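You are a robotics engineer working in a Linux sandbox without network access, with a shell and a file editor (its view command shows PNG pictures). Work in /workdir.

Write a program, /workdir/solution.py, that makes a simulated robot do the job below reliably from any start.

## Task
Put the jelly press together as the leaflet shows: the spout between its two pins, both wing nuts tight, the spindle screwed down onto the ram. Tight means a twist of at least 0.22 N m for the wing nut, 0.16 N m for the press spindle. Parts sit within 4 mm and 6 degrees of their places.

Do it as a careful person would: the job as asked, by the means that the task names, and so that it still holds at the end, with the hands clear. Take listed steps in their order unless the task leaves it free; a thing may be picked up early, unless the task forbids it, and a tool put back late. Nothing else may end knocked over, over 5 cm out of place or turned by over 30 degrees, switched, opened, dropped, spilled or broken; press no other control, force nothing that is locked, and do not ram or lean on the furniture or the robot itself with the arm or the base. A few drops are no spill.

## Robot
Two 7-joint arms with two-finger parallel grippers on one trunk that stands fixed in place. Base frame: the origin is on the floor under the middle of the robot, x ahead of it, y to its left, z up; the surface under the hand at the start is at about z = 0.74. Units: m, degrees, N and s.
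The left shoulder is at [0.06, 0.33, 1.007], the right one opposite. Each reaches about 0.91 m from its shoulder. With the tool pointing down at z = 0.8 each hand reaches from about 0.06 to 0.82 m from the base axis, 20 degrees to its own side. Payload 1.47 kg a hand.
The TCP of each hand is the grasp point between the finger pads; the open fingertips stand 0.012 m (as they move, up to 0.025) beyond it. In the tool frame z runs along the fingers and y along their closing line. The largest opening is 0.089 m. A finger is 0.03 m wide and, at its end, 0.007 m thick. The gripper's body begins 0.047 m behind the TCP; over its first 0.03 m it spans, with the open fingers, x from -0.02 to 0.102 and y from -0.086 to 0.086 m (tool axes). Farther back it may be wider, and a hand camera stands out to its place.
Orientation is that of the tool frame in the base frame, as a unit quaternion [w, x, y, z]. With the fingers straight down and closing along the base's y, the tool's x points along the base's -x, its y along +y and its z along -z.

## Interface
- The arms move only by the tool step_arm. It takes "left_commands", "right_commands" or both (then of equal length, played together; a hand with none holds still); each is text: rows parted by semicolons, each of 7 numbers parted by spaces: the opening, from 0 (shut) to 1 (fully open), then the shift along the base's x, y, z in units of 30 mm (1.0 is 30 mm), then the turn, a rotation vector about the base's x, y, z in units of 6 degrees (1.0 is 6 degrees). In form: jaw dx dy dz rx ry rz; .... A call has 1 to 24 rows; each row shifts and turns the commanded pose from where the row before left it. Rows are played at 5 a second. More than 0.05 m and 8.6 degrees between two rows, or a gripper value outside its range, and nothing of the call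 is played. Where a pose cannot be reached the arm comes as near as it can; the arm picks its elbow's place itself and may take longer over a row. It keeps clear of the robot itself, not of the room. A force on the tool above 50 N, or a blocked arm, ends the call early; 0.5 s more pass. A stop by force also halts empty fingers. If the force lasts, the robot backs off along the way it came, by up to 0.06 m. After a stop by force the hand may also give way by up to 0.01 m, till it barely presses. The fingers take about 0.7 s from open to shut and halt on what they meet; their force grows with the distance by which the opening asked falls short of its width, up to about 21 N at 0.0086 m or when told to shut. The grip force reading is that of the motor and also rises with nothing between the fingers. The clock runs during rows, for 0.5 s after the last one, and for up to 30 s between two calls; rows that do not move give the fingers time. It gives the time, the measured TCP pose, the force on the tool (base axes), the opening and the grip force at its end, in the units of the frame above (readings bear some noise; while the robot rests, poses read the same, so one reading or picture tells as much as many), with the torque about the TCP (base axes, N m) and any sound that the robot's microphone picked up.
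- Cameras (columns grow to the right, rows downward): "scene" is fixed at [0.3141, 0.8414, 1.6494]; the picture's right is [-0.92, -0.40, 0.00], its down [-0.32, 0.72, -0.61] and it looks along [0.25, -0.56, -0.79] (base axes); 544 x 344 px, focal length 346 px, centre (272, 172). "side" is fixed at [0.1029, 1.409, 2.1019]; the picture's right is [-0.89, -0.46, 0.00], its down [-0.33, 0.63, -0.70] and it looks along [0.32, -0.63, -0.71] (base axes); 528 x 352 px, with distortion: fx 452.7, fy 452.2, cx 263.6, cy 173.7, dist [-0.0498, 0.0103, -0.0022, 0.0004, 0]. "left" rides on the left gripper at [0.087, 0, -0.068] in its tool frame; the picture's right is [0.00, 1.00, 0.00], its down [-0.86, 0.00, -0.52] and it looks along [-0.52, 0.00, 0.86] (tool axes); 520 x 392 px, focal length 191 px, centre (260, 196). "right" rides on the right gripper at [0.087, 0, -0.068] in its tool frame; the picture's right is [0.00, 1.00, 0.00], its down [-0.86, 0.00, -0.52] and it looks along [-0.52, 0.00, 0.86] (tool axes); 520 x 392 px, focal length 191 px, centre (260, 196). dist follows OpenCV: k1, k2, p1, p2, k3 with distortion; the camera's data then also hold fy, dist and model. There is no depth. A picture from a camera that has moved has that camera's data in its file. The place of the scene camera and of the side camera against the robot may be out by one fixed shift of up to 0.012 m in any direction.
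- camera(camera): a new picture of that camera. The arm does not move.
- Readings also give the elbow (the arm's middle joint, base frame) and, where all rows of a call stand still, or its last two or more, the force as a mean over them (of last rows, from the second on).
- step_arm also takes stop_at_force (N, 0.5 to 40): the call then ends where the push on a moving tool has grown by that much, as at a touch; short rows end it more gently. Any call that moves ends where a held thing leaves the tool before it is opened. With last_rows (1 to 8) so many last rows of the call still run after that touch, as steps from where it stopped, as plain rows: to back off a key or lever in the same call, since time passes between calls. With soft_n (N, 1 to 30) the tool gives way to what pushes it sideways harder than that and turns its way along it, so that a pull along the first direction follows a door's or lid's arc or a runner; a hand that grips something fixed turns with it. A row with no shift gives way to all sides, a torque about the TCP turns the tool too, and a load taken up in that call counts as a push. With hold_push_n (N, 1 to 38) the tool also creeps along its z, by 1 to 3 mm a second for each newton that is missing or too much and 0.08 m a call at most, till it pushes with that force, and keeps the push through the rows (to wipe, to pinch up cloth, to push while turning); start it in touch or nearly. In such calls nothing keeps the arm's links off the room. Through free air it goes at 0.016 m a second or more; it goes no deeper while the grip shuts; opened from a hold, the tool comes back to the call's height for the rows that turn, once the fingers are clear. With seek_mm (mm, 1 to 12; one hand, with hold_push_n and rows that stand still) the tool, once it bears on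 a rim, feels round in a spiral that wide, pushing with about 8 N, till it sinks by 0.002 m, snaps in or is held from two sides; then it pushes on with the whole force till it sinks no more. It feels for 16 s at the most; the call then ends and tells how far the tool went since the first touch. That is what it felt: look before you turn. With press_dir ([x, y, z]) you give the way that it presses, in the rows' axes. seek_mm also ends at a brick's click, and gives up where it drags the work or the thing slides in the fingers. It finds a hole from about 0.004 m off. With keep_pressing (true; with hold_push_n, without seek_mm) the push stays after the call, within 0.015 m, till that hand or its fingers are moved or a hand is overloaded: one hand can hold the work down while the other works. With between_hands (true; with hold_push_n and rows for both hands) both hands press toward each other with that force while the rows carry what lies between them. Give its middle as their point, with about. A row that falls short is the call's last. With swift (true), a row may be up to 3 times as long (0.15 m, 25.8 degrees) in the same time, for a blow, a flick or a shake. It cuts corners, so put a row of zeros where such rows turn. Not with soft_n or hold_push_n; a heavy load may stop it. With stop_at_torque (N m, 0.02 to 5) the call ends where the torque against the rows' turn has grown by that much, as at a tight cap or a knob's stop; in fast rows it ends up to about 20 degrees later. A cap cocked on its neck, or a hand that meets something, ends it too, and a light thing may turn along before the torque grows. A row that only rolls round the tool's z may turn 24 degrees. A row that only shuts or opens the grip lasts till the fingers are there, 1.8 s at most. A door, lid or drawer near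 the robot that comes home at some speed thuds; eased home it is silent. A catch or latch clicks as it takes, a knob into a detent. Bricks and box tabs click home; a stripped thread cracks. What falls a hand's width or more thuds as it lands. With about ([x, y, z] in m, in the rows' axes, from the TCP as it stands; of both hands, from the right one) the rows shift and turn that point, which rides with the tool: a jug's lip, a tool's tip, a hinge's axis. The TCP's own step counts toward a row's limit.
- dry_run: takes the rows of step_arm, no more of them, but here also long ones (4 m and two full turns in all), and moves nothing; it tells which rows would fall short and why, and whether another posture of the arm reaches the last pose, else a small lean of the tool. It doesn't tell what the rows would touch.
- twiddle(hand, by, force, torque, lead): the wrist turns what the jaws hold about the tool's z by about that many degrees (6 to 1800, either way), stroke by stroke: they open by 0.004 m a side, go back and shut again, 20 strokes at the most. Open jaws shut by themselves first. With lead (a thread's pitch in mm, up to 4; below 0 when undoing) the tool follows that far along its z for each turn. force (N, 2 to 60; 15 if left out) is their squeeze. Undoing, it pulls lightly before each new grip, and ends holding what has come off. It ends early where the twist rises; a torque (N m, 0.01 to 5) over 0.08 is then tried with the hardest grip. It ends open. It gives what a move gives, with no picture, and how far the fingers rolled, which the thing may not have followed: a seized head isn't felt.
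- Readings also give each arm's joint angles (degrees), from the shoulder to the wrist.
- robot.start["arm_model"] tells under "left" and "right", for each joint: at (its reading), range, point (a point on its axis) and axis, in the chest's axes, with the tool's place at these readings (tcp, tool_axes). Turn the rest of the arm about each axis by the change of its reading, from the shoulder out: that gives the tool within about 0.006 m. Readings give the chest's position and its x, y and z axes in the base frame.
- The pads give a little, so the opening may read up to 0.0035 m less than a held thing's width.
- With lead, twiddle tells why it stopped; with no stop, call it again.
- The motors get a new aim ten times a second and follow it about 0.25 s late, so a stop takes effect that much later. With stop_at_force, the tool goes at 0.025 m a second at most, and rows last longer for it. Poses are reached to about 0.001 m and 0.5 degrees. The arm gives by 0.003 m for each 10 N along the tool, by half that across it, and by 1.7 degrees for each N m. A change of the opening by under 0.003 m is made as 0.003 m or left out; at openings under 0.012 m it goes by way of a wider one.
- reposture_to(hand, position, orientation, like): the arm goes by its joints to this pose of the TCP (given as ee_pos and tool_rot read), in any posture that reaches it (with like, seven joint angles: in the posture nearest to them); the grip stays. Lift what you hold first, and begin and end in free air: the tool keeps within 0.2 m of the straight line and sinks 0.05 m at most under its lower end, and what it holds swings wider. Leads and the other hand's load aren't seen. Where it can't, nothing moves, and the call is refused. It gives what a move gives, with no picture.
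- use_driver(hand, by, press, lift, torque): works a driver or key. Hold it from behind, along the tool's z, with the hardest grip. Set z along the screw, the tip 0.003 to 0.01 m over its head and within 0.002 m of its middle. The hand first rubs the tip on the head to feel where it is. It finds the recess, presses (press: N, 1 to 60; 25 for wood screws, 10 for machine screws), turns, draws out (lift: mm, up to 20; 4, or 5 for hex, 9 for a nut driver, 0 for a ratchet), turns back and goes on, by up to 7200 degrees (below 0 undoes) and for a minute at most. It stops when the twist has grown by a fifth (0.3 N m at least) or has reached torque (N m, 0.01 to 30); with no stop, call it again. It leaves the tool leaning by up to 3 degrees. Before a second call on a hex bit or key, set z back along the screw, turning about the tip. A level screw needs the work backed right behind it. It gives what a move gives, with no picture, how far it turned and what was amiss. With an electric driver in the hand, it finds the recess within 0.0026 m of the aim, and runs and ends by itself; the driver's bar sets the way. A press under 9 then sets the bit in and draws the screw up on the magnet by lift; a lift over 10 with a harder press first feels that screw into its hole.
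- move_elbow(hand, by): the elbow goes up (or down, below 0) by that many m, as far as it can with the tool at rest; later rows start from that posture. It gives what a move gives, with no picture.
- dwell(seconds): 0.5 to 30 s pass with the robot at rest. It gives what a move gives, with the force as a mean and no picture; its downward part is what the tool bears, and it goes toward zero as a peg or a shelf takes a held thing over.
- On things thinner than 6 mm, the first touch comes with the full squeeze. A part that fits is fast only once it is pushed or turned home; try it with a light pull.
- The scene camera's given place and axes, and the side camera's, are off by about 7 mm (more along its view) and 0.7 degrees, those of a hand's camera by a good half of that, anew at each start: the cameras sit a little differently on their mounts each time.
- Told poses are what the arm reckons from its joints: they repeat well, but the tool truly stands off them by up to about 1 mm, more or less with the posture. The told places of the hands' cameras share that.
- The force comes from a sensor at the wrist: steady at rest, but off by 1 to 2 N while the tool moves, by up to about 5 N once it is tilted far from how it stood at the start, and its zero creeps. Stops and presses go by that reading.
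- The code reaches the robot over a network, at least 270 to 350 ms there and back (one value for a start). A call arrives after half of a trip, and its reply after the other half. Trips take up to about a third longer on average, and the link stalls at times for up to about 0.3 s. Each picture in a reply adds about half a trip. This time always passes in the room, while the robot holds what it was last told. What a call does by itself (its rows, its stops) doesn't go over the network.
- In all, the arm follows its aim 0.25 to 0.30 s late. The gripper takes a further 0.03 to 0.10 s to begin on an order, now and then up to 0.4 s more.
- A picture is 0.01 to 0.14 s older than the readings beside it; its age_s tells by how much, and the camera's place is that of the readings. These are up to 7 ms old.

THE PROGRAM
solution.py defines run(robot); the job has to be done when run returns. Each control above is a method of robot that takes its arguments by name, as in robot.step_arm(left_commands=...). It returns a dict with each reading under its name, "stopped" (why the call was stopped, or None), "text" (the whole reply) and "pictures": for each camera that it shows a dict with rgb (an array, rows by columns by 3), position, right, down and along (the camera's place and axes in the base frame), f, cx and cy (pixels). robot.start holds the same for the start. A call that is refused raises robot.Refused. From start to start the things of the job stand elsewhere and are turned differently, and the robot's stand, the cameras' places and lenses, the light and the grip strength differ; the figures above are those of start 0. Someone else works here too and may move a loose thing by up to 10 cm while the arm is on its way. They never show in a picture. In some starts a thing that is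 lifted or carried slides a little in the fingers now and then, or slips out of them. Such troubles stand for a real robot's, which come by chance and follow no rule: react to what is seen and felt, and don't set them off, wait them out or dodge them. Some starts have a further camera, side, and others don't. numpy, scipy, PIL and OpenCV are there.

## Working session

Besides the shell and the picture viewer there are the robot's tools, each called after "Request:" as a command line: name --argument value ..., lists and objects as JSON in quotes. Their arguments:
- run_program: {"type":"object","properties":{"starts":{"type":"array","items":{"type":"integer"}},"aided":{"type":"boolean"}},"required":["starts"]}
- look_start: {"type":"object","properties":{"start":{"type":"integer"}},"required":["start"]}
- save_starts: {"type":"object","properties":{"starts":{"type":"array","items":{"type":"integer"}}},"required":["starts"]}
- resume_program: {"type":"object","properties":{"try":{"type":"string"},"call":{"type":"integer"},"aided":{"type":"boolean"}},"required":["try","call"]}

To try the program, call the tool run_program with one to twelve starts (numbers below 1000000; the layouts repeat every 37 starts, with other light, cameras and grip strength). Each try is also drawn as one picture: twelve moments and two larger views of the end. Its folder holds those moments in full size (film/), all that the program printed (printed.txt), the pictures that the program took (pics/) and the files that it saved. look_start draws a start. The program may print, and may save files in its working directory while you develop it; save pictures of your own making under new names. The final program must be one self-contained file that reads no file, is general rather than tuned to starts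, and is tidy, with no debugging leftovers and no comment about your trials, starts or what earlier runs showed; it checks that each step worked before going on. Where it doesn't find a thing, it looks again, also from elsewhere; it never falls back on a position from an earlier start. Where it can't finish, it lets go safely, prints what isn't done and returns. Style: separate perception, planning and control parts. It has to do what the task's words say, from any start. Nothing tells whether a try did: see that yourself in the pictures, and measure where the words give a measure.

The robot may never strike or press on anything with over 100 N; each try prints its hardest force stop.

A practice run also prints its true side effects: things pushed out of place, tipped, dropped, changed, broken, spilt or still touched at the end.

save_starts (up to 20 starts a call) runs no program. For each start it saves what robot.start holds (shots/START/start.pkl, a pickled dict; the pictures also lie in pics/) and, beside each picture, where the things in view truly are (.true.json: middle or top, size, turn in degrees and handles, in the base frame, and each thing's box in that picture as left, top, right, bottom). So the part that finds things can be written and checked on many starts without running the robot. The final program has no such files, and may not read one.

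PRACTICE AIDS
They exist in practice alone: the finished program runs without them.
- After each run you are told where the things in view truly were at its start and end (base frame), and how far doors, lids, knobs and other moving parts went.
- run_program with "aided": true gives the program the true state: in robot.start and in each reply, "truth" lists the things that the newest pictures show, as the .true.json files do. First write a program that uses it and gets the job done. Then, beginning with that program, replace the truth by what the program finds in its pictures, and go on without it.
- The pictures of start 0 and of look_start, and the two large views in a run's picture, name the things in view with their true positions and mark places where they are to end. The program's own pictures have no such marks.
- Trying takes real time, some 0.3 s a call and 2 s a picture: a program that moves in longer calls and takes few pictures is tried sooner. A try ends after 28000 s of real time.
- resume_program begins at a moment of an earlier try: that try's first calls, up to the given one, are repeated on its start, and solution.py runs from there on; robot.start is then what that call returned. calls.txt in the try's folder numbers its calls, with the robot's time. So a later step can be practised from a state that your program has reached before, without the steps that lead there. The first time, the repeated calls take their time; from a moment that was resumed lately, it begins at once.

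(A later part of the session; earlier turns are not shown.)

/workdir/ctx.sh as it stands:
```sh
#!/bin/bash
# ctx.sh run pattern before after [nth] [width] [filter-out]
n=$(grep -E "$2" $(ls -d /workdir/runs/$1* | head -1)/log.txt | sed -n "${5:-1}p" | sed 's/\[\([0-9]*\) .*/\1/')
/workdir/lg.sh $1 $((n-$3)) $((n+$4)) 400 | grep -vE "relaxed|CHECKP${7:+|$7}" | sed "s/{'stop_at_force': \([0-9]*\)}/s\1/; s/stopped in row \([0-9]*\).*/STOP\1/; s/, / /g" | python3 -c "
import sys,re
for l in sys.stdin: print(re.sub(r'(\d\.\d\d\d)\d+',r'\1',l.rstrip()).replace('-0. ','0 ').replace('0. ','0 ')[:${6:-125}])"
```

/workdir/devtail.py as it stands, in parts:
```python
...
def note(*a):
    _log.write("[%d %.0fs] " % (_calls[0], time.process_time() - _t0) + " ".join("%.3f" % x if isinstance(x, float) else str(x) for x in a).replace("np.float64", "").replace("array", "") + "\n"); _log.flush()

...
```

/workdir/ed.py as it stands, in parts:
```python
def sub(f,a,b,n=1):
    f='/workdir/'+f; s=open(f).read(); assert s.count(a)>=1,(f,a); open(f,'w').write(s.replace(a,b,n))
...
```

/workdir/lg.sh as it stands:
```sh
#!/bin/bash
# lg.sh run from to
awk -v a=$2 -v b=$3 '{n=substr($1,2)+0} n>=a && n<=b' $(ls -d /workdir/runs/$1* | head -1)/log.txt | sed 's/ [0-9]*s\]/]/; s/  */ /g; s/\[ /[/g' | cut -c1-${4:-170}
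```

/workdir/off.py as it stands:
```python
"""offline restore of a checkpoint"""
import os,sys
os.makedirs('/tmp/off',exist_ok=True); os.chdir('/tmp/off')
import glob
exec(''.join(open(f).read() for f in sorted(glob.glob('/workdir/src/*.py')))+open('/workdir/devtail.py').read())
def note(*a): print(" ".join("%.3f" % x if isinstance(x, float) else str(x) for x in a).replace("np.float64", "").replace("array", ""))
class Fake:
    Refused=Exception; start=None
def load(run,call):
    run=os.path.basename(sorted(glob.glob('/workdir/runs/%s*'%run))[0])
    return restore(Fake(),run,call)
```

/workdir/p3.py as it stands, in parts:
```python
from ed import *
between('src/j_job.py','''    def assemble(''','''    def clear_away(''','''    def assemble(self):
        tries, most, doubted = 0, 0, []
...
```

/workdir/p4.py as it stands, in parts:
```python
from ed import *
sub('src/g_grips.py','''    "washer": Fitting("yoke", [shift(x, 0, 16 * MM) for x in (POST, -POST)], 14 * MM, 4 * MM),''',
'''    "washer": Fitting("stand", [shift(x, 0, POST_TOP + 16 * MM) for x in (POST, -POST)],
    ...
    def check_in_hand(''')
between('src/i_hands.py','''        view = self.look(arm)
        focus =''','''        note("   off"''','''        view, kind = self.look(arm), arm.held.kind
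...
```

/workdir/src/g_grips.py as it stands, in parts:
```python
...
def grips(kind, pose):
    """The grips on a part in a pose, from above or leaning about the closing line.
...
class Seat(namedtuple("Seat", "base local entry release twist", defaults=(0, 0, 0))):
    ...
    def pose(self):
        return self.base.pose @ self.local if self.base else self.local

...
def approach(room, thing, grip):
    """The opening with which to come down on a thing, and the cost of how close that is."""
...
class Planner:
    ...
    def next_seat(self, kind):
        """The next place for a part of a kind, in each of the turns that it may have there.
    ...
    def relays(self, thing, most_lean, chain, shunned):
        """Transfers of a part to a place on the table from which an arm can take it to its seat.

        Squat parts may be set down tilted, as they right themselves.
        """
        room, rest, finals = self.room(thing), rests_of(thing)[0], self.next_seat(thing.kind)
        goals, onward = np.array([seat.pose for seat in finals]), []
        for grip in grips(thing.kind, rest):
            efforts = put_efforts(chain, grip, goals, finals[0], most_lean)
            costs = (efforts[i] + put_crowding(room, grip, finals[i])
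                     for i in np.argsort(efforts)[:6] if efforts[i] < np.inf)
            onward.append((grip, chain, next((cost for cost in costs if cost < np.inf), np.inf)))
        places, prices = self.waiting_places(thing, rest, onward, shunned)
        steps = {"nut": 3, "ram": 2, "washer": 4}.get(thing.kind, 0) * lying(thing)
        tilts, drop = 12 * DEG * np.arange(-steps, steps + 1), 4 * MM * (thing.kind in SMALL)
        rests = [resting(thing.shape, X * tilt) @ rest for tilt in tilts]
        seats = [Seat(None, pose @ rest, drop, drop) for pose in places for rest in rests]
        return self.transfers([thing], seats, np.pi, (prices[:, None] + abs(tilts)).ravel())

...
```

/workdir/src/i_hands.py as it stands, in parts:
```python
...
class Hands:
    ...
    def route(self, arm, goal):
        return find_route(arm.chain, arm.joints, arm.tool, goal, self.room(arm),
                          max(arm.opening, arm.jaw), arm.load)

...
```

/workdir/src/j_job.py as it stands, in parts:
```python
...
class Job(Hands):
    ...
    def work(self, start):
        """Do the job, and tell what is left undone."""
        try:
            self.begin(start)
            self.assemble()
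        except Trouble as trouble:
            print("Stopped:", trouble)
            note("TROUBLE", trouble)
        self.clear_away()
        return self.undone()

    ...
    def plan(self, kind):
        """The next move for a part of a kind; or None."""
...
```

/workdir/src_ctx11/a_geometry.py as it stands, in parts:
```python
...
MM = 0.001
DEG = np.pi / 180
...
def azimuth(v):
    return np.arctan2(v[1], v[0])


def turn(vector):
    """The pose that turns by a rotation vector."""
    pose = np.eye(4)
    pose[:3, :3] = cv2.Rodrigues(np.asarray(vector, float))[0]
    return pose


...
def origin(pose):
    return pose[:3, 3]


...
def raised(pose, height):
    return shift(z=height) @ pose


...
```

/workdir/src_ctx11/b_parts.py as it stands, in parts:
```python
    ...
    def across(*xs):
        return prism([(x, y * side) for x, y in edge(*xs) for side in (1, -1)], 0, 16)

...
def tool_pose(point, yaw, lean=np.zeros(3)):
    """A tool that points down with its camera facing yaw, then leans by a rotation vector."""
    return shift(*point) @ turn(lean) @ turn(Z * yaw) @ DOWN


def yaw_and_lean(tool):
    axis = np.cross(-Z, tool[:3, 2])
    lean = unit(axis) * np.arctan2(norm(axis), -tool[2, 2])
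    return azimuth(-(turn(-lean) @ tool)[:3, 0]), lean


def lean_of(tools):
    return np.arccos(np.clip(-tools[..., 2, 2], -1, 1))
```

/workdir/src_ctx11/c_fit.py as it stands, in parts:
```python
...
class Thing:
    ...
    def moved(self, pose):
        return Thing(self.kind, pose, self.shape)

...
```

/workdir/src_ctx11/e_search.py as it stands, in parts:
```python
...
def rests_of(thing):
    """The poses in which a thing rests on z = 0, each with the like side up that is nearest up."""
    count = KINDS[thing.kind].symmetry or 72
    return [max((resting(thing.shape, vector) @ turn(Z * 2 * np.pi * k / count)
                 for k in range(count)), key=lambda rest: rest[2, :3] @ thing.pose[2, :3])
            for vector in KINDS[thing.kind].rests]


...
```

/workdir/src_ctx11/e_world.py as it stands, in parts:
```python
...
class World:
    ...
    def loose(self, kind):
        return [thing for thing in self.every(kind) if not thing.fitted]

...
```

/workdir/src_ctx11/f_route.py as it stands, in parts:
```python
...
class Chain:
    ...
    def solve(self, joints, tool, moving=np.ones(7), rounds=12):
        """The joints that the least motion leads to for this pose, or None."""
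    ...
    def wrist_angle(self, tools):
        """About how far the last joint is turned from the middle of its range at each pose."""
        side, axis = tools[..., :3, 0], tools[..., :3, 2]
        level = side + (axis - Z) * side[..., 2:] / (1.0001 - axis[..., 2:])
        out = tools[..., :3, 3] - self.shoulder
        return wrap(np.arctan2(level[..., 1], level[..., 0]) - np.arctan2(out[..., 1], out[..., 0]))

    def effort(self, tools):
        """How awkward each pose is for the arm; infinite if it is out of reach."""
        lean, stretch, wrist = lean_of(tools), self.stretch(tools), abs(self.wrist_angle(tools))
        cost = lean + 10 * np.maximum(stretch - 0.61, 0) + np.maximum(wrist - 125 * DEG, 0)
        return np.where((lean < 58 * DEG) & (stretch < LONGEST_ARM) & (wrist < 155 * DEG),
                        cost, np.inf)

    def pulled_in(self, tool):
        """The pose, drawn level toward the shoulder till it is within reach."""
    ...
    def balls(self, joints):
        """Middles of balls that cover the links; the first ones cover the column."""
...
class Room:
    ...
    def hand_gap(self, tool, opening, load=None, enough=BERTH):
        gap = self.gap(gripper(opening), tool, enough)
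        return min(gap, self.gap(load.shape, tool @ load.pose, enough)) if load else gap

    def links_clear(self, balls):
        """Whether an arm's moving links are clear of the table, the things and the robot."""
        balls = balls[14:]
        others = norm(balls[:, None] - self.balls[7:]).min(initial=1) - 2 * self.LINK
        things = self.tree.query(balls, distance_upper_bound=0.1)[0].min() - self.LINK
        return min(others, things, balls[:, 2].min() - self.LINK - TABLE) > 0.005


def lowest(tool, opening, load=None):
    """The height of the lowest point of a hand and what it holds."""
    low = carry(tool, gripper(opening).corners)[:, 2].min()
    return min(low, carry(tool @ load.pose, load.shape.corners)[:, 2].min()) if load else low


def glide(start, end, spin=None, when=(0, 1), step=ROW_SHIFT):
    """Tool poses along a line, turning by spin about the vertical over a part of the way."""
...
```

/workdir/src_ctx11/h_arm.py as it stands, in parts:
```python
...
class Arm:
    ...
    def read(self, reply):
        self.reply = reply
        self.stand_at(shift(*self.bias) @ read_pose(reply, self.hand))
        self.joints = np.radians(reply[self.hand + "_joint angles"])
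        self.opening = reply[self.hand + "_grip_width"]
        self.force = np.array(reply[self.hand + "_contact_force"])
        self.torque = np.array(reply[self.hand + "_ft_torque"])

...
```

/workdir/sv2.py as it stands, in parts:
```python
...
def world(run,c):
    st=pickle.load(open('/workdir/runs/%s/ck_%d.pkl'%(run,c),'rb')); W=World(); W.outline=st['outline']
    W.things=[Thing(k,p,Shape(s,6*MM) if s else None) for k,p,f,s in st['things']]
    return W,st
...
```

```bash
cd /workdir && cat > q6.py <<'E'
exec(open('/workdir/off.py').read())
job=load('041_start342',814)
arm=job.arms['left']; room=job.room(arm)
print(arm.chain.wrist_angle(arm.tool)/DEG, yaw_and_lean(arm.tool))
upright = tool_pose(origin(arm.tool), yaw_and_lean(arm.tool)[0])
j=arm.joints
for p in glide(arm.tool,raised(arm.tool,0.09))+glide(raised(arm.tool,0.09),raised(upright,0.09)):
    j=arm.chain.solve(j,p); print(round(room.hand_gap(p,arm.opening)/MM,1), round(lowest(p,arm.opening),3), None if j is None else (np.degrees(j).round(), room.links_clear(arm.chain.balls(j))))
    if j is None: break
job=load('041_start361',830)
th,=job.world.loose('spindle'); print(th.pose)
room=job.planner.room(th)
for g in grips('spindle',th.pose):
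    if g.width<0.012:
        t=th.pose@g.closing; e=job.chains['right'].effort(t)
        if e<np.inf and lean_of(t)>0.5: print(round(lean_of(t)/DEG), round(yaw_and_lean(t)[0]/DEG), round(float(e),2), approach(room,th,g))
E
OMP_NUM_THREADS=1 python q6.py
```

```text
123.51002760360906 (np.float64(-1.0338341695627205), array([ 0.501, -0.803,  0.   ]))
20.0 0.801 (array([ -27.,   -7.,   44.,  159., -110.,   36., -119.]), np.True_)
20.0 0.831 (array([ -27.,  -17.,   43.,  160., -103.,   28., -126.]), np.True_)
20.0 0.861 (array([ -26.,  -25.,   40.,  161.,  -93.,   22., -137.]), np.True_)
20.0 0.861 (array([ -26.,  -25.,   35.,  161.,  -80.,   17., -154.]), np.True_)
20.0 0.86 None
[[ 0.893 -0.449  0.01   0.765]
 [-0.449 -0.893  0.013 -0.143]
 [ 0.004 -0.016 -1.     0.815]
 [ 0.     0.     0.     1.   ]]
35 -117 0.61 (0.0336, np.float64(0.0))
35 63 0.72 (0.0336, np.float64(0.0))
45 -117 0.79 (0.0336, np.float64(0.0))
45 63 0.89 (0.0336, np.float64(0.0))
55 -117 0.96 (0.0336, np.float64(0.0))
55 63 1.06 (0.0336, inf)
35 -147 0.61 (0.0336, np.float64(0.0))
45 -147 0.79 (0.0336, np.float64(0.0))
55 -147 0.96 (0.0336, np.float64(0.0))
35 -177 0.61 (0.0336, np.float64(0.0))
45 -177 0.79 (0.0336, np.float64(0.0))
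55 -177 0.96 (0.0336, np.float64(0.0))
35 153 0.61 (0.0336, np.float64(0.0))
35 -27 0.84 (0.0336, np.float64(0.0))
45 153 0.79 (0.0336, np.float64(0.0))
45 -27 1.01 (0.0336, np.float64(0.0))
55 153 0.96 (0.0336, np.float64(0.0))
55 -27 1.18 (0.0336, inf)
35 123 0.7 (0.0336, np.float64(0.0))
35 -57 0.7 (0.0336, np.float64(0.0))
45 123 0.85 (0.0336, np.float64(0.0))
45 -57 0.85 (0.0336, np.float64(0.0))
55 123 1.05 (0.0336, np.float64(0.0))
55 -57 1.05 (0.0336, inf)
35 93 0.88 (0.0336, np.float64(0.0))
35 -87 0.88 (0.0336, np.float64(0.0))
45 94 1.07 (0.0336, np.float64(0.0))
45 -86 1.07 (0.0336, np.float64(0.0))
```

```bash
cd /workdir && python - <<'E'
from ed import *
sub('src/i_hands.py','''            upright = tool_pose(origin(arm.tool), yaw_and_lean(arm.tool)[0])
''','''            upright = tool_pose(origin(arm.tool), azimuth(arm.chain.shoulder - origin(arm.tool)))
''')
sub('src/g_grips.py','''        Squat parts may be set down tilted, as they right themselves.
        """
        room, rest, finals = self.room(thing), rests_of(thing)[0], self.next_seat(thing.kind)
''','''        It is tipped away from the robot if it has to be laid down. Squat parts may be set down
        tilted, as they right themselves.
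        """
        rest = rests_of(thing.moved(turn(Y * 10 * DEG) @ thing.pose))[0]
        room, finals = self.room(thing), self.next_seat(thing.kind)
''')
E
cat > q6.py <<'E'
exec(open('/workdir/off.py').read())
job=load('041_start342',814)
arm=job.arms['left']
upright = tool_pose(origin(arm.tool), azimuth(arm.chain.shoulder - origin(arm.tool)))
for h in (0.04,0.08,0.14,0.2):
    r=job.route(arm,arm.chain.pulled_in(raised(upright,h))); print(h, r and (len(r.across),origin(r.across[-1]),np.degrees(r.joints).round()))
job=load('041_start361',830)
job.relax=lambda arm:None
t=time.time(); p=job.plan('spindle'); print(time.time()-t)
take,seat=p; print(take.hand,take.grip.width,lean_of(take.thing.pose@take.grip.closing)/DEG,origin(seat.pose),lean_of(seat.pose@take.grip.pose)/DEG)
E
OMP_NUM_THREADS=1 python q6.py
```

```text
0.04 (37, array([0.449, 0.311, 0.885]), array([-25.,  -4.,  28., 144.,   3.,  40.,  -2.]))
0.08 (37, array([0.449, 0.311, 0.885]), array([-25.,  -9.,  27., 141.,   6.,  47.,  -5.]))
0.14 (40, array([0.449, 0.311, 0.941]), array([-34., -17.,  35., 136.,  11.,  59.,  -9.]))
0.2 None
1.5308868885040283
right 0.0116 55.003026319548404 [ 0.698 -0.285  0.764] 35.64211574465122
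```

```bash
cd /workdir && python - <<'E'
from ed import *
sub('src/j_job.py','''        except Trouble as trouble:
            print("Stopped:", trouble)
            note("TROUBLE", trouble)
''','''        except Exception as trouble:          # whatever it is, the hands must still let go
            print("Stopped:", trouble)
            note("TROUBLE", trouble, __import__("traceback").format_exc())
''')
E
./build.sh
```

```text
(no output)
```

Request:
run_program --starts '[342,361,346,353,358,362,363,335,339,365]'

```text
start 342: the program ran to its end; ended at 2585 s after 1085 calls; force stops 0; side effects: none; picture: runs/042_start342/film.png
truly, at the start (base frame, m): jelly press stand middle [0.597, 0.175, 0.835], turned -95.0 degrees; juice pan middle [0.467, 0.481, 0.75], turned 66.0 degrees; socket ring middle [0.75, 0.463, 0.749], turned 74.0 degrees; oak stave middle [0.577, -0.15, 0.787], turned 82.0 degrees; oak stave middle [0.402, 0.031, 0.787], turned 154.0 degrees; oak stave middle [0.564, -0.005, 0.787], turned 1.0 degrees; oak stave middle [0.724, -0.242, 0.787], turned -13.0 degrees; oak stave middle [0.499, -0.193, 0.787], turned 178.0 degrees; oak stave middle [0.56, -0.34, 0.787], turned 142.0 degrees; oak stave middle [0.497, -0.368, 0.787], turned 148.0 degrees; oak stave middle [0.438, -0.345, 0.787], turned -177.0 degrees; oak stave middle [0.747, 0.037, 0.787], turned -66.0 degrees; basket hoop middle [0.673, -0.085, 0.748], turned -176.0 degrees; wooden ram middle [0.818, 0.64, 0.788], turned 51.0 degrees; press yoke middle [0.41, 0.187, 0.751], turned 104.0 degrees; thick washer middle [0.551, -0.25, 0.758], turned -90.0 degrees
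truly, at the end (base frame, m): jelly press stand middle [0.597, 0.175, 0.835], turned -95.0 degrees; juice pan middle [0.584, 0.176, 0.782], turned -95.0 degrees; socket ring middle [0.602, 0.176, 0.785], turned -55.0 degrees; oak stave middle [0.632, 0.22, 0.827], turned 145.0 degrees; oak stave middle [0.586, 0.12, 0.827], turned -15.0 degrees; oak stave middle [0.595, 0.23, 0.827], turned 5.0 degrees; oak stave middle [0.554, 0.142, 0.827], turned 125.0 degrees; oak stave middle [0.624, 0.124, 0.827], turned -154.0 degrees; oak stave middle [0.56, 0.214, 0.827], turned 45.0 degrees; oak stave middle [0.651, 0.151, 0.827], turned 65.0 degrees; oak stave middle [0.654, 0.189, 0.827], turned 105.0 degrees; oak stave middle [0.544, 0.179, 0.827], turned 85.0 degrees; basket hoop middle [0.598, 0.176, 0.865], turned 25.0 degrees; wooden ram middle [0.601, 0.173, 0.842], turned -56.0 degrees; press yoke middle [0.598, 0.174, 0.911], turned -95.0 degrees; thick washer middle [0.588, 0.063, 0.918], turned -93.0 degrees
Setback: the ram was not gripped well
The press is put together.

start 361: the program ran to its end; ended at 2777 s after 1109 calls; force stops 0; side effects: none; picture: runs/042_start361/film.png
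truly, at the start (base frame, m): jelly press stand middle [0.548, 0.257, 0.835], turned -88.0 degrees; juice pan middle [0.413, 0.553, 0.75], turned -30.0 degrees; socket ring middle [0.677, 0.509, 0.749], turned -156.0 degrees; oak stave middle [0.49, -0.255, 0.787], turned 155.0 degrees; oak stave middle [0.71, 0.1, 0.787], turned 172.0 degrees; oak stave middle [0.703, 0.234, 0.787], turned -33.0 degrees; oak stave middle [0.346, -0.053, 0.787], turned -58.0 degrees; oak stave middle [0.546, -0.091, 0.787], turned -11.0 degrees; oak stave middle [0.479, -0.302, 0.787], turned -63.0 degrees; oak stave middle [0.389, -0.044, 0.795], turned -90.0 degrees; oak stave middle [0.331, 0.07, 0.787], turned -32.0 degrees; oak stave middle [0.718, -0.259, 0.787], turned 71.0 degrees; basket hoop middle [0.61, 0.033, 0.748], turned -90.0 degrees; wooden ram middle [0.724, 0.695, 0.788], turned -79.0 degrees; press yoke middle [0.389, 0.242, 0.751], turned -96.0 degrees; thick washer middle [0.481, -0.154, 0.758], turned -91.0 degrees
truly, at the end (base frame, m): jelly press stand middle [0.548, 0.257, 0.835], turned -88.0 degrees; juice pan middle [0.534, 0.256, 0.782], turned -88.0 degrees; socket ring middle [0.549, 0.255, 0.785], turned -168.0 degrees; oak stave middle [0.601, 0.278, 0.827], turned -68.0 degrees; oak stave middle [0.493, 0.255, 0.827], turned 92.0 degrees; oak stave middle [0.504, 0.291, 0.827], turned 52.0 degrees; oak stave middle [0.578, 0.209, 0.827], turned 32.0 degrees; oak stave middle [0.575, 0.306, 0.827], turned -28.0 degrees; oak stave middle [0.507, 0.22, 0.827], turned 132.0 degrees; oak stave middle [0.541, 0.201, 0.827], turned 172.0 degrees; oak stave middle [0.537, 0.312, 0.827], turned 12.0 degrees; oak stave middle [0.602, 0.239, 0.827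], turned -108.0 degrees; basket hoop middle [0.547, 0.257, 0.865], turned 72.0 degrees; wooden ram middle [0.549, 0.256, 0.842], turned -56.0 degrees; press yoke middle [0.548, 0.257, 0.911], turned 92.0 degrees; thick washer middle [0.544, 0.369, 0.918], turned -177.0 degrees
Setback: the stave slipped out of the fingers
Setback: the nut slipped out of the fingers
Setback: the nut slipped out of the fingers
Setback: the spindle was not gripped well
Setback: the spindle slipped out of the fingers
Setback: the spindle slipped out of the fingers
The press is put together.

start 346: the program ran to its end; ended at 1984 s after 859 calls; force stops 0; side effects: none; picture: runs/042_start346/film.png
truly, at the start (base frame, m): jelly press stand middle [0.585, 0.263, 0.835], turned -168.0 degrees; juice pan middle [0.433, 0.664, 0.75], turned -136.0 degrees; socket ring middle [0.691, 0.496, 0.749], turned -89.0 degrees; oak stave middle [0.374, 0.111, 0.787], turned 178.0 degrees; oak stave middle [0.339, 0.017, 0.787], turned 105.0 degrees; oak stave middle [0.596, 0.032, 0.787], turned -98.0 degrees; oak stave middle [0.447, -0.238, 0.787], turned 73.0 degrees; oak stave middle [0.414, -0.297, 0.787], turned 138.0 degrees; oak stave middle [0.778, -0.182, 0.787], turned 69.0 degrees; oak stave middle [0.541, -0.08, 0.787], turned 40.0 degrees; oak stave middle [0.538, 0.054, 0.787], turned -79.0 degrees; oak stave middle [0.683, 0.084, 0.787], turned 62.0 degrees; basket hoop middle [0.732, -0.044, 0.748], turned -18.0 degrees; wooden ram middle [0.781, 0.649, 0.788], turned -160.0 degrees; press yoke middle [0.368, 0.28, 0.751], turned -87.0 degrees; thick washer middle [0.505, -0.156, 0.758], turned -89.0 degrees
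truly, at the end (base frame, m): jelly press stand middle [0.585, 0.263, 0.835], turned -168.0 degrees; juice pan middle [0.582, 0.278, 0.782], turned -168.0 degrees; socket ring middle [0.584, 0.261, 0.785], turned 152.0 degrees; oak stave middle [0.638, 0.245, 0.827], turned 72.0 degrees; oak stave middle [0.541, 0.298, 0.827], turned -128.0 degrees; oak stave middle [0.544, 0.225, 0.827], turned -48.0 degrees; oak stave middle [0.578, 0.208, 0.827], turned 172.0 degrees; oak stave middle [0.574, 0.318, 0.827], turned -168.0 degrees; oak stave middle [0.615, 0.215, 0.827], turned -148.0 degrees; oak stave middle [0.612, 0.312, 0.827], turned 152.0 degrees; oak stave middle [0.529, 0.261, 0.827], turned -87.0 degrees; oak stave middle [0.638, 0.284, 0.827], turned 112.0 degrees; basket hoop middle [0.584, 0.265, 0.865], turned 32.0 degrees; wooden ram middle [0.586, 0.262, 0.842], turned -168.0 degrees; press yoke middle [0.585, 0.263, 0.911], turned 12.0 degrees; thick washer middle [0.476, 0.24, 0.918], turned -165.0 degrees
The press is put together.

start 353: the program ran to its end; ended at 2251 s after 912 calls; force stops 0; side effects: none; picture: runs/042_start353/film.png
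truly, at the start (base frame, m): jelly press stand middle [0.569, 0.141, 0.835], turned -178.0 degrees; juice pan middle [0.393, 0.378, 0.75], turned 79.0 degrees; socket ring middle [0.607, 0.34, 0.749], turned -89.0 degrees; oak stave middle [0.523, 0.003, 0.787], turned -168.0 degrees; oak stave middle [0.274, -0.149, 0.787], turned 75.0 degrees; oak stave middle [0.317, 0.038, 0.787], turned 65.0 degrees; oak stave middle [0.58, -0.031, 0.787], turned 178.0 degrees; oak stave middle [0.653, -0.31, 0.787], turned -96.0 degrees; oak stave middle [0.324, -0.379, 0.787], turned 58.0 degrees; oak stave middle [0.553, -0.424, 0.787], turned -93.0 degrees; oak stave middle [0.447, -0.021, 0.787], turned -54.0 degrees; oak stave middle [0.512, -0.378, 0.787], turned -51.0 degrees; basket hoop middle [0.58, -0.16, 0.748], turned -163.0 degrees; wooden ram middle [0.668, 0.556, 0.788], turned -2.0 degrees; press yoke middle [0.379, 0.108, 0.751], turned -95.0 degrees; thick washer middle [0.451, -0.3, 0.758], turned -90.0 degrees
truly, at the end (base frame, m): jelly press stand middle [0.569, 0.141, 0.835], turned -178.0 degrees; juice pan middle [0.567, 0.157, 0.782], turned -179.0 degrees; socket ring middle [0.565, 0.141, 0.785], turned 102.0 degrees; oak stave middle [0.512, 0.149, 0.827], turned 82.0 degrees; oak stave middle [0.53, 0.183, 0.827], turned -138.0 degrees; oak stave middle [0.617, 0.115, 0.827], turned 62.0 degrees; oak stave middle [0.622, 0.153, 0.827], turned 102.0 degrees; oak stave middle [0.602, 0.186, 0.827], turned 142.0 degrees; oak stave middle [0.565, 0.197, 0.827], turned -178.0 degrees; oak stave middle [0.52, 0.112, 0.827], turned -58.0 degrees; oak stave middle [0.55, 0.089, 0.827], turned -18.0 degrees; basket hoop middle [0.568, 0.143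, 0.865], turned -17.0 degrees; wooden ram middle [0.568, 0.142, 0.842], turned -150.0 degrees; press yoke middle [0.569, 0.142, 0.911], turned 2.0 degrees; thick washer middle [0.456, 0.137, 0.918], turned -120.0 degrees; thick washer middle [0.68, 0.144, 0.918], turned 93.0 degrees
The press is put together.

start 358: the program ran to its end; ended at 1413 s after 597 calls; force stops 0; side effects: none; picture: runs/042_start358/film.png
truly, at the start (base frame, m): jelly press stand middle [0.583, 0.192, 0.835], turned -89.0 degrees; juice pan middle [0.444, 0.543, 0.75], turned 67.0 degrees; socket ring middle [0.689, 0.44, 0.749], turned -77.0 degrees; oak stave middle [0.339, 0.085, 0.787], turned -55.0 degrees; oak stave middle [0.427, 0.037, 0.787], turned -19.0 degrees; oak stave middle [0.427, -0.304, 0.787], turned -121.0 degrees; oak stave middle [0.326, -0.06, 0.787], turned 127.0 degrees; oak stave middle [0.444, 0.154, 0.787], turned 82.0 degrees; oak stave middle [0.516, -0.084, 0.787], turned -108.0 degrees; oak stave middle [0.385, -0.096, 0.795], turned -90.0 degrees; oak stave middle [0.726, -0.105, 0.787], turned -113.0 degrees; oak stave middle [0.353, -0.303, 0.787], turned -164.0 degrees; basket hoop middle [0.612, -0.069, 0.748], turned -93.0 degrees; wooden ram middle [0.763, 0.619, 0.788], turned 122.0 degrees; press yoke middle [0.39, 0.191, 0.751], turned -92.0 degrees; thick washer middle [0.501, -0.2, 0.758], turned -90.0 degrees
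truly, at the end (base frame, m): jelly press stand middle [0.583, 0.192, 0.835], turned -89.0 degrees; juice pan middle [0.569, 0.191, 0.782], turned -89.0 degrees; socket ring middle [0.586, 0.191, 0.785], turned -89.0 degrees; oak stave middle [0.609, 0.238, 0.828], turned -29.0 degrees; oak stave middle [0.574, 0.243, 0.828], turned -169.0 degrees; oak stave middle [0.531, 0.189, 0.828], turned 91.0 degrees; oak stave middle [0.542, 0.224, 0.828], turned 51.0 degrees; oak stave middle [0.575, 0.138, 0.828], turned -9.0 degrees; oak stave middle [0.612, 0.146, 0.828], turned -149.0 degrees; oak stave middle [0.543, 0.155, 0.828], turned -49.0 degrees; oak stave middle [0.634, 0.211, 0.828], turned 111.0 degrees; oak stave middle [0.634, 0.174, 0.828], turned 71.0 degrees; basket hoop middle [0.587, 0.187, 0.847], turned -129.0 degrees; wooden ram middle [0.763, 0.619, 0.788], turned 122.0 degrees; press yoke middle [0.39, 0.191, 0.751], turned -92.0 degrees; thick washer middle [0.501, -0.2, 0.758], turned -90.0 degrees
Setback: the stave slipped out of the fingers
Setback: the hoop does not look seated
Stopped: the hoop is not to be found
Not done: hoop, ram, yoke, washer, nut, spindle

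start 362: the program ran to its end; ended at 2166 s after 871 calls; force stops 0; side effects: none; picture: runs/042_start362/film.png
truly, at the start (base frame, m): jelly press stand middle [0.555, 0.153, 0.835], turned -92.0 degrees; juice pan middle [0.456, 0.435, 0.75], turned -109.0 degrees; socket ring middle [0.677, 0.395, 0.749], turned -90.0 degrees; oak stave middle [0.572, -0.064, 0.787], turned 2.0 degrees; oak stave middle [0.715, 0.074, 0.787], turned -111.0 degrees; oak stave middle [0.581, -0.018, 0.787], turned -90.0 degrees; oak stave middle [0.337, -0.182, 0.787], turned 53.0 degrees; oak stave middle [0.394, 0.014, 0.787], turned -119.0 degrees; oak stave middle [0.757, -0.207, 0.787], turned -43.0 degrees; oak stave middle [0.482, -0.345, 0.787], turned -161.0 degrees; oak stave middle [0.325, -0.093, 0.787], turned 175.0 degrees; oak stave middle [0.398, 0.233, 0.787], turned -135.0 degrees; basket hoop middle [0.702, -0.109, 0.748], turned 90.0 degrees; wooden ram middle [0.73, 0.557, 0.788], turned 2.0 degrees; press yoke middle [0.334, 0.131, 0.751], turned -87.0 degrees; thick washer middle [0.486, -0.259, 0.758], turned -94.0 degrees
truly, at the end (base frame, m): jelly press stand middle [0.555, 0.153, 0.835], turned -92.0 degrees; juice pan middle [0.54, 0.153, 0.782], turned -92.0 degrees; socket ring middle [0.553, 0.153, 0.785], turned 67.0 degrees; oak stave middle [0.543, 0.098, 0.827], turned 168.0 degrees; oak stave middle [0.607, 0.131, 0.827], turned 67.0 degrees; oak stave middle [0.581, 0.103, 0.827], turned 28.0 degrees; oak stave middle [0.514, 0.191, 0.827], turned -133.0 degrees; oak stave middle [0.585, 0.2, 0.827], turned -33.0 degrees; oak stave middle [0.499, 0.155, 0.827], turned 88.0 degrees; oak stave middle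 [0.608, 0.169, 0.827], turned 107.0 degrees; oak stave middle [0.51, 0.119, 0.827], turned -52.0 degrees; oak stave middle [0.548, 0.208, 0.827], turned 7.0 degrees; basket hoop middle [0.554, 0.152, 0.865], turned 148.0 degrees; wooden ram middle [0.554, 0.152, 0.842], turned 180.0 degrees; press yoke middle [0.556, 0.153, 0.911], turned 88.0 degrees; thick washer middle [0.55, 0.04, 0.918], turned -96.0 degrees
The press is put together.

start 363: the program ran to its end; ended at 1510 s after 671 calls; force stops 0; side effects: none; picture: runs/042_start363/film.png
truly, at the start (base frame, m): jelly press stand middle [0.625, 0.324, 0.835], turned 4.0 degrees; juice pan middle [0.517, 0.672, 0.75], turned 4.0 degrees; socket ring middle [0.712, 0.535, 0.749], turned -97.0 degrees; oak stave middle [0.47, -0.136, 0.787], turned 127.0 degrees; oak stave middle [0.492, 0.17, 0.787], turned -81.0 degrees; oak stave middle [0.546, 0.081, 0.795], turned -93.0 degrees; oak stave middle [0.409, -0.167, 0.787], turned -47.0 degrees; oak stave middle [0.38, 0.165, 0.787], turned -39.0 degrees; oak stave middle [0.379, 0.107, 0.787], turned -73.0 degrees; oak stave middle [0.388, 0.054, 0.787], turned -110.0 degrees; oak stave middle [0.378, 0.222, 0.787], turned -85.0 degrees; oak stave middle [0.432, -0.094, 0.787], turned 89.0 degrees; basket hoop middle [0.732, 0.074, 0.748], turned -97.0 degrees; wooden ram middle [0.754, 0.765, 0.788], turned -8.0 degrees; press yoke middle [0.435, 0.3, 0.751], turned -90.0 degrees; thick washer middle [0.639, -0.13, 0.758], turned -73.0 degrees
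truly, at the end (base frame, m): jelly press stand middle [0.625, 0.324, 0.835], turned 4.0 degrees; juice pan middle [0.628, 0.336, 0.788], turned 147.0 degrees; socket ring middle [0.71, 0.535, 0.749], turned -96.0 degrees; oak stave middle [0.47, -0.136, 0.787], turned 127.0 degrees; oak stave middle [0.492, 0.17, 0.787], turned -81.0 degrees; oak stave middle [0.546, 0.081, 0.795], turned -93.0 degrees; oak stave middle [0.409, -0.167, 0.787], turned -47.0 degrees; oak stave middle [0.38, 0.165, 0.787], turned -39.0 degrees; oak stave middle [0.379, 0.107, 0.787], turned -73.0 degrees; oak stave middle [0.388, 0.054, 0.787], turned -110.0 degrees; oak stave middle [0.378, 0.222, 0.787], turned -85.0 degrees; oak stave middle [0.432, -0.094, 0.787], turned 89.0 degrees; basket hoop middle [0.732, 0.074, 0.748], turned -97.0 degrees; wooden ram middle [0.754, 0.765, 0.788], turned -8.0 degrees; press yoke middle [0.435, 0.3, 0.751], turned -90.0 degrees; thick washer middle [0.639, -0.13, 0.758], turned -73.0 degrees
Setback: the pan is not where it was
Setback: the ring does not go in
Setback: the ring does not go in
Setback: the ring does not go in
Setback: the ring does not go in
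Setback: there is no way to move the ring
Setback: there is no way to move the ring
Setback: there is no way to move the ring
Setback: there is no way to move the ring
Setback: there is no way to move the ring
Setback: there is no way to move the ring
Setback: there is no way to move the ring
Setback: there is no way to move the ring
Setback: there is no way to move the ring
Setback: there is no way to move the ring
Setback: there is no way to move the ring
Stopped: the next part can't be got into its place
Not done: ring, stave, hoop, ram, yoke, washer, nut, spindle

start 335: the program ran to its end; ended at 2323 s after 961 calls; force stops 0; side effects: none; picture: runs/042_start335/film.png
truly, at the start (base frame, m): jelly press stand middle [0.669, 0.264, 0.835], turned -92.0 degrees; juice pan middle [0.54, 0.624, 0.75], turned -143.0 degrees; socket ring middle [0.777, 0.495, 0.749], turned -90.0 degrees; oak stave middle [0.46, 0.355, 0.787], turned -95.0 degrees; oak stave middle [0.621, 0.086, 0.787], turned 21.0 degrees; oak stave middle [0.473, -0.241, 0.787], turned -82.0 degrees; oak stave middle [0.45, 0.212, 0.787], turned 71.0 degrees; oak stave middle [0.523, -0.269, 0.787], turned -177.0 degrees; oak stave middle [0.442, -0.053, 0.787], turned -62.0 degrees; oak stave middle [0.453, 0.108, 0.787], turned -151.0 degrees; oak stave middle [0.512, -0.221, 0.787], turned -108.0 degrees; oak stave middle [0.431, 0.013, 0.787], turned -10.0 degrees; basket hoop middle [0.753, -0.003, 0.748], turned -46.0 degrees; wooden ram middle [0.818, 0.688, 0.788], turned 144.0 degrees; press yoke middle [0.509, 0.234, 0.751], turned -89.0 degrees; thick washer middle [0.601, -0.15, 0.758], turned -90.0 degrees
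truly, at the end (base frame, m): jelly press stand middle [0.669, 0.264, 0.835], turned -92.0 degrees; juice pan middle [0.655, 0.264, 0.782], turned -92.0 degrees; socket ring middle [0.668, 0.265, 0.785], turned 68.0 degrees; oak stave middle [0.663, 0.319, 0.827], turned 8.0 degrees; oak stave middle [0.659, 0.209, 0.827], turned -12.0 degrees; oak stave middle [0.722, 0.243, 0.827], turned 67.0 degrees; oak stave middle [0.696, 0.214, 0.827], turned 28.0 degrees; oak stave middle [0.615, 0.266, 0.827], turned 88.0 degrees; oak stave middle [0.626, 0.23, 0.827], turned -52.0 degrees; oak stave middle [0.7, 0.311, 0.827], turned 148.0 degrees; oak stave middle [0.724, 0.281, 0.827], turned -72.0 degrees; oak stave middle [0.629, 0.301, 0.827], turned -132.0 degrees; basket hoop middle [0.672, 0.262, 0.865], turned -132.0 degrees; wooden ram middle [0.672, 0.263, 0.842], turned -37.0 degrees; press yoke middle [0.669, 0.264, 0.911], turned 88.0 degrees; thick washer middle [0.673, 0.376, 0.918], turned -179.0 degrees
The press is put together.

start 339: the program ran to its end; ended at 2539 s after 1025 calls; force stops 0; side effects: none; picture: runs/042_start339/film.png
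truly, at the start (base frame, m): jelly press stand middle [0.615, 0.25, 0.835], turned -90.0 degrees; juice pan middle [0.46, 0.546, 0.75], turned -141.0 degrees; socket ring middle [0.712, 0.478, 0.749], turned -86.0 degrees; oak stave middle [0.604, -0.001, 0.787], turned -142.0 degrees; oak stave middle [0.38, -0.053, 0.787], turned 96.0 degrees; oak stave middle [0.756, 0.268, 0.787], turned 94.0 degrees; oak stave middle [0.581, 0.053, 0.787], turned 4.0 degrees; oak stave middle [0.444, -0.07, 0.787], turned -175.0 degrees; oak stave middle [0.474, 0.244, 0.787], turned 94.0 degrees; oak stave middle [0.382, 0.062, 0.755], turned 104.0 degrees; oak stave middle [0.575, -0.23, 0.787], turned 0.0 degrees; oak stave middle [0.527, -0.29, 0.787], turned 122.0 degrees; basket hoop middle [0.723, 0.006, 0.748], turned -20.0 degrees; wooden ram middle [0.682, 0.696, 0.788], turned 57.0 degrees; press yoke middle [0.423, 0.247, 0.751], turned -93.0 degrees; thick washer middle [0.551, -0.14, 0.758], turned -90.0 degrees
truly, at the end (base frame, m): jelly press stand middle [0.615, 0.25, 0.835], turned -90.0 degrees; juice pan middle [0.601, 0.249, 0.782], turned -90.0 degrees; socket ring middle [0.617, 0.247, 0.785], turned -170.0 degrees; oak stave middle [0.645, 0.201, 0.827], turned 29.0 degrees; oak stave middle [0.573, 0.213, 0.827], turned 130.0 degrees; oak stave middle [0.573, 0.285, 0.827], turned 50.0 degrees; oak stave middle [0.607, 0.304, 0.827], turned 10.0 degrees; oak stave middle [0.644, 0.298, 0.827], turned 149.0 degrees; oak stave middle [0.606, 0.194, 0.827], turned -10.0 degrees; oak stave middle [0.56, 0.249, 0.827], turned -89.0 degrees; oak stave middle [0.669, 0.268, 0.827], turned 110.0 degrees; oak stave middle [0.669, 0.23, 0.827], turned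 -110.0 degrees; basket hoop middle [0.614, 0.25, 0.865], turned 69.0 degrees; wooden ram middle [0.615, 0.249, 0.842], turned -4.0 degrees; press yoke middle [0.615, 0.25, 0.911], turned 90.0 degrees; thick washer middle [0.616, 0.362, 0.918], turned -178.0 degrees
Setback: the pan slipped out of the fingers
Setback: the hoop is not where it was
The press is put together.

start 365: the program ran to its end; ended at 2663 s after 1112 calls; force stops 0; side effects: none; picture: runs/042_start365/film.png
truly, at the start (base frame, m): jelly press stand middle [0.648, 0.268, 0.835], turned -88.0 degrees; juice pan middle [0.525, 0.629, 0.75], turned -151.0 degrees; socket ring middle [0.804, 0.515, 0.749], turned -87.0 degrees; oak stave middle [0.502, 0.12, 0.787], turned -161.0 degrees; oak stave middle [0.446, -0.047, 0.787], turned -41.0 degrees; oak stave middle [0.684, 0.07, 0.787], turned 0.0 degrees; oak stave middle [0.615, -0.256, 0.787], turned -17.0 degrees; oak stave middle [0.648, -0.027, 0.787], turned -91.0 degrees; oak stave middle [0.608, -0.124, 0.76], turned 179.0 degrees; oak stave middle [0.443, 0.111, 0.787], turned -58.0 degrees; oak stave middle [0.426, 0.03, 0.787], turned -12.0 degrees; oak stave middle [0.431, -0.165, 0.787], turned -176.0 degrees; basket hoop middle [0.805, -0.002, 0.748], turned 177.0 degrees; wooden ram middle [0.814, 0.68, 0.788], turned -138.0 degrees; press yoke middle [0.465, 0.276, 0.751], turned -92.0 degrees; thick washer middle [0.643, -0.15, 0.758], turned -90.0 degrees
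truly, at the end (base frame, m): jelly press stand middle [0.648, 0.268, 0.835], turned -88.0 degrees; juice pan middle [0.633, 0.266, 0.782], turned -88.0 degrees; socket ring middle [0.645, 0.267, 0.785], turned 73.0 degrees; oak stave middle [0.635, 0.321, 0.827], turned 13.0 degrees; oak stave middle [0.607, 0.228, 0.827], turned -47.0 degrees; oak stave middle [0.641, 0.211, 0.827], turned 172.0 degrees; oak stave middle [0.699, 0.287, 0.827], turned 113.0 degrees; oak stave middle [0.701, 0.249, 0.827], turned 73.0 degrees; oak stave middle [0.592, 0.264, 0.827], turned -87.0 degrees; oak stave middle [0.678, 0.219, 0.827], turned 33.0 degrees; oak stave middle [0.673, 0.316, 0.827], turned -27.0 degrees; oak stave middle [0.603, 0.3, 0.827], turned 52.0 degrees; basket hoop middle [0.645, 0.266, 0.865], turned 113.0 degrees; wooden ram middle [0.648, 0.265, 0.842], turned 40.0 degrees; press yoke middle [0.648, 0.267, 0.911], turned 92.0 degrees; thick washer middle [0.651, 0.156, 0.918], turned -177.0 degrees
Setback: the pan is not where it was
Setback: the stave slipped out of the fingers
Setback: the stave slipped out of the fingers
Setback: the ram slipped out of the fingers
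The press is put together.
```

```bash
cd /workdir; ./ctx.sh 042_start358 "SEATED hoop" 18 8 1 175 "xxxx"; for r in runs/04[012]*; do echo $r $(grep "SEATED hoop" $r/log.txt | cut -d' ' -f4-) $(grep -B8 "SEATED hoop" $r/log.txt | grep LEFT | cut -d' ' -f3-); done | cut -c1-120
```

```text
[431] . l 3x[-0.9 0.4 -4.1 0.1 -0.1 0.1] p [641.9 -15.9 789. ] F [0.5 0.4 -0.7] T [-0.04 0.04 0.02] w26.0 g0
[432] . l 6x[0 -0.3 -16. 0.1 0 0.1] s4 p [641.4 -17.1 772.7] F [0.3 -0.1 -0.7] T [0.02 0.02 0.01] w26.0 g0
[433] . l 3x[0 0 0 0 0 0.] p [641.7 -17.1 773.1] F [0.4 -0.1 -0.5] T [0.0 0.0 0.01] w4.7 g21
[434] . l 9x[0 0 30 0 0 0.] s8 p [642. -16.9 803.2] F [0.3 -0.1 -1.5] T [0.07 -0.01 0.01] w4.7 g21
[435] inhand hoop 0.670 0.700 [-0.5 -0.1 0.4] [0.4 -0.1 0.3]
[436] . l 18x[-1.2 229.5 184.8 -0.5 0.4 -35.6] p [641.1 212.8 987.8] F [0.3 0.2 -1.5] T [0.0 -0.02 0.02] w4.7 g20
[437] inhand hoop 0.700 0.740 [0.2 -0.6 -0.3] [0.9 0.1 0 ]
[437] confirm ring 0.500 [0.678 0.641 0 ] 0.520 [1.059 0.975 0.24 ] [0 0 -0.004]
[437] off [0.403 -0.203 96.457] [0.485 -0.598 0.091]
[438] . l 3x[0.1 0.4 0 -0.3 0.7 -0.1] p [641.1 212.6 987.8] F [0.3 0.2 -1.5] T [-0.01 -0.02 0.02] w4.7 g20
[439] . l 14x[0.1 0.6 -59.3 0.1 0.2 -0.1] s4 p [640.7 213.4 928.3] F [0.3 0.4 -1.4] T [-0.04 -0.03 0.02] w4.7 g21
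[440] inhand hoop 0.690 0.700 [0 0 -0.] [-0.1 -0.1 -0.1]
[440] confirm ring 0.550 [-0.044 0.227 0 ] 0.550 [-0.08 0.281 -0.184] [0 0 -0.009]
[440] off [-0.196 -0.459 38.184] [-0.013 -0.095 0.208]
[441] . l 3x[0.5 0.1 0 0 0.1 -0.2] p [641.3 213. 928.9] F [0.6 0.3 -1.3] T [-0.01 0.0 0.02] w4.7 g21
[442] . l 6x[-0.1 0.5 -16.8 -0.1 -0.4 0.2] s4 p [641.9 213.3 911.9] F [0.5 0.3 -1.5] T [-0.01 -0.01 0.02] w4.7 g20
[443] inhand hoop 0.690 0.700 [0 0 0.1] [0.1 0 0 ]
[443] confirm ring 0.540 [0.025 0.148 0 ] 0.530 [-0.005 0.189 -0.1 ] [0 0 0.073]
[443] off [0.326 0.38 21.309] [0.177 -0.191 -0.329]
[444] . l 3x[-0.4 0.1 0.4 -0.1 0.2 0.3] s4 p [640.8 213.8 912.7] F [0.2 0.1 -1.5] T [0.02 -0.04 0.02] w4.7 g21
[445] . l 10x[0 0 -11.1 0 0 0 ] s4 p [641. 213.7 901.7] F [0.6 0.4 -1.3] T [-0.02 0.01 0.02] w4.7 g20
[445] LEFT 0.140
[446] . l 4x[-3.3 -1.7 0.2 2.1 -5.2 -0.3] p [637.1 211.8 901.8] F [0.4 0.2 -1.2] T [0.01 -0.02 0.01] w4.7 g21
[447] . l 3x[0 0 0 0 0 0.] p [637.2 211.8 901.9] F [0.5 0.1 -0.4] T [0.01 0.04 0.02] w14.0 g0
[448] . l 5x[0 0 20.1 0 0 0 ] p [637.6 211.6 921.6] F [0.3 0.0 -0.9] T [0.01 0.01 0.02] w14.0 g0
[449] confirm hoop 0.080 [-0.03 0.004 -0.001] 0.090 [-0.133 -0.284 -1.732] [-0.78 0.336 -0.456]
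[449] SEATED hoop False [0 0 0.] [0 0 0.]
[449] LOST the hoop does not look seated
[450] . l 7x[-46.3 -37.2 58.5 -1.6 4.3 8.4] p [591.1 174.7 980.3] F [0.3 0.0 -0.7] T [0.01 0.02 0.01] w88.4 g0
[452] . l 16x[-28. 9. -0.4 -0.5 0.4 -95. ] p [563. 183.5 979.4] F [0.6 0.2 -0.6] T [-0.03 0.06 0.01] w88.4 g0
[454] . l 7x[0 0 80.3 0 0 0 ] p [562.6 183.3 1060.5] F [0.3 0.2 -0.8] T [-0.02 0.01 0.01] w88.4 g0
[455] . l reposture_to {'position': [0.562 0.183 1.060] 'orientation': [-0.002 -0.216 0.976 0.0] 'like': [16.151 9.068 0.0 90.444 0.119 80.676 -138.909]} p [562.4 182.9 1060.6
[456] . l 22x[20.9 19. 0 0.9 0.1 155.8] p [583.3 202. 1059.9] F [0.8 0.1 -0.7] T [0.0 0.08 0.02] w88.4 g0
[457] . l 14x[7.9 7.1 -80.2 0.3 -0.4 59.3] p [591.4 209.1 980.2] F [0.3 0.2 -0.9] T [-0.01 0.02 0.02] w88.4 g0
runs/040_start336 hoop True [-0.537 -0.362 -1.454] [0.004 0.015 0.09 ] LEFT -0.599
runs/040_start337 hoop True [ 0.376 -0.863 -0.523] [0.026 0.012 0.308] LEFT -0.836
runs/040_start338
runs/040_start341 hoop True [-0.822 0.013 -0.245] [ 0.128 0.277 -0.434] LEFT 0.003
runs/040_start342 hoop False [-0. -0. 0.] [0. 0. 0.] LEFT -0.516
runs/040_start343 hoop True [ 0.618 0.109 -0.254] [ 0.131 -0.02 -0.182] LEFT 0.797
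runs/040_start344 hoop True [-0.285 -0.39 -1.333] [ 0.099 -0.136 0.164] LEFT -0.081
runs/040_start351 hoop True [-0.094 -0.078 -0.013] [-0.008 0.009 0.003] LEFT -0.348
runs/040_start354 hoop True [ 0.968 -0.416 -0.87 ] [ 0.183 -0.104 0.113] LEFT -0.157
runs/040_start357 hoop True [-0.103 -0.031 -0.008] [ 0.011 -0.023 -0.013] LEFT 0.358
runs/041_start336 hoop True [-0.229 -0.268 -0.684] [ 0.065 0.012 -0.278] LEFT -0.906
runs/041_start338 hoop True [ 0.228 -0.877 0.025] [ 0.041 -0.064 0.315] LEFT 0.074
runs/041_start342 hoop True [ 0.367 -0.552 -0.508] [ 0.18 0.19 -0.017] LEFT 0.699
runs/041_start345 hoop True [ 0.012 -0.351 -0.794] [ 0.345 -0.142 -0.043] LEFT 0.435
runs/041_start348 hoop True [ 0.872 0.424 -0.543] [-0.041 0.29 0.452] LEFT -0.515
runs/041_start355 hoop True [ 0.93 -0.043 -0.364] [-0.231 -0.142 0.062] LEFT -0.547
runs/041_start357 hoop True [-0.152 -0.908 -0.437] [0.279 0.374 0.32 ] LEFT -0.479
runs/041_start361 hoop True [ 0.612 -1.199 -0.786] [ 0.049 0.104 -0.286] LEFT 0.135
runs/041_start364 hoop True [ 0.046 0.151 -0.019] [-0.009 0.028 -0.006] LEFT -0.372
runs/041_start368 hoop True [-0.331 -0.237 -0.599] [ 0.011 -0.212 -0.299] LEFT 0.039
runs/042_start335 hoop True [ 0.376 -0.748 -0.318] [ 0.426 -0.288 -0.033] LEFT -0.137
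runs/042_start339 hoop True [ 0.559 0.51 -0.207] [-0.103 0.212 -0.877] LEFT -0.056
runs/042_start342 hoop True [ 1.245 -0.918 -0.617] [ 0.204 -0.185 0.019] LEFT 0.207
runs/042_start346 hoop True [ 0.44 0.362 -0.294] [-0.084 0.033 -0.202] LEFT 0.138
runs/042_start353 hoop True [-0.992 0.767 -0.342] [-0.071 0.023 0.237] LEFT 0.363
runs/042_start358 hoop False [-0. 0. 0.] [0. 0. 0.] LEFT 0.140
runs/042_start361 hoop True [-0.347 -0.225 -1.119] [ 0.016 -0.121 -0.016] LEFT 0.121
runs/042_start362 hoop True [ 1.122 1.414 -0.542] [-0.069 -0.008 0.623] LEFT -0.668
runs/042_start363
runs/042_start365 hoop True [-0.05 -0.011 -0.013] [ 0.013 -0. 0.005] LEFT -0.284
```

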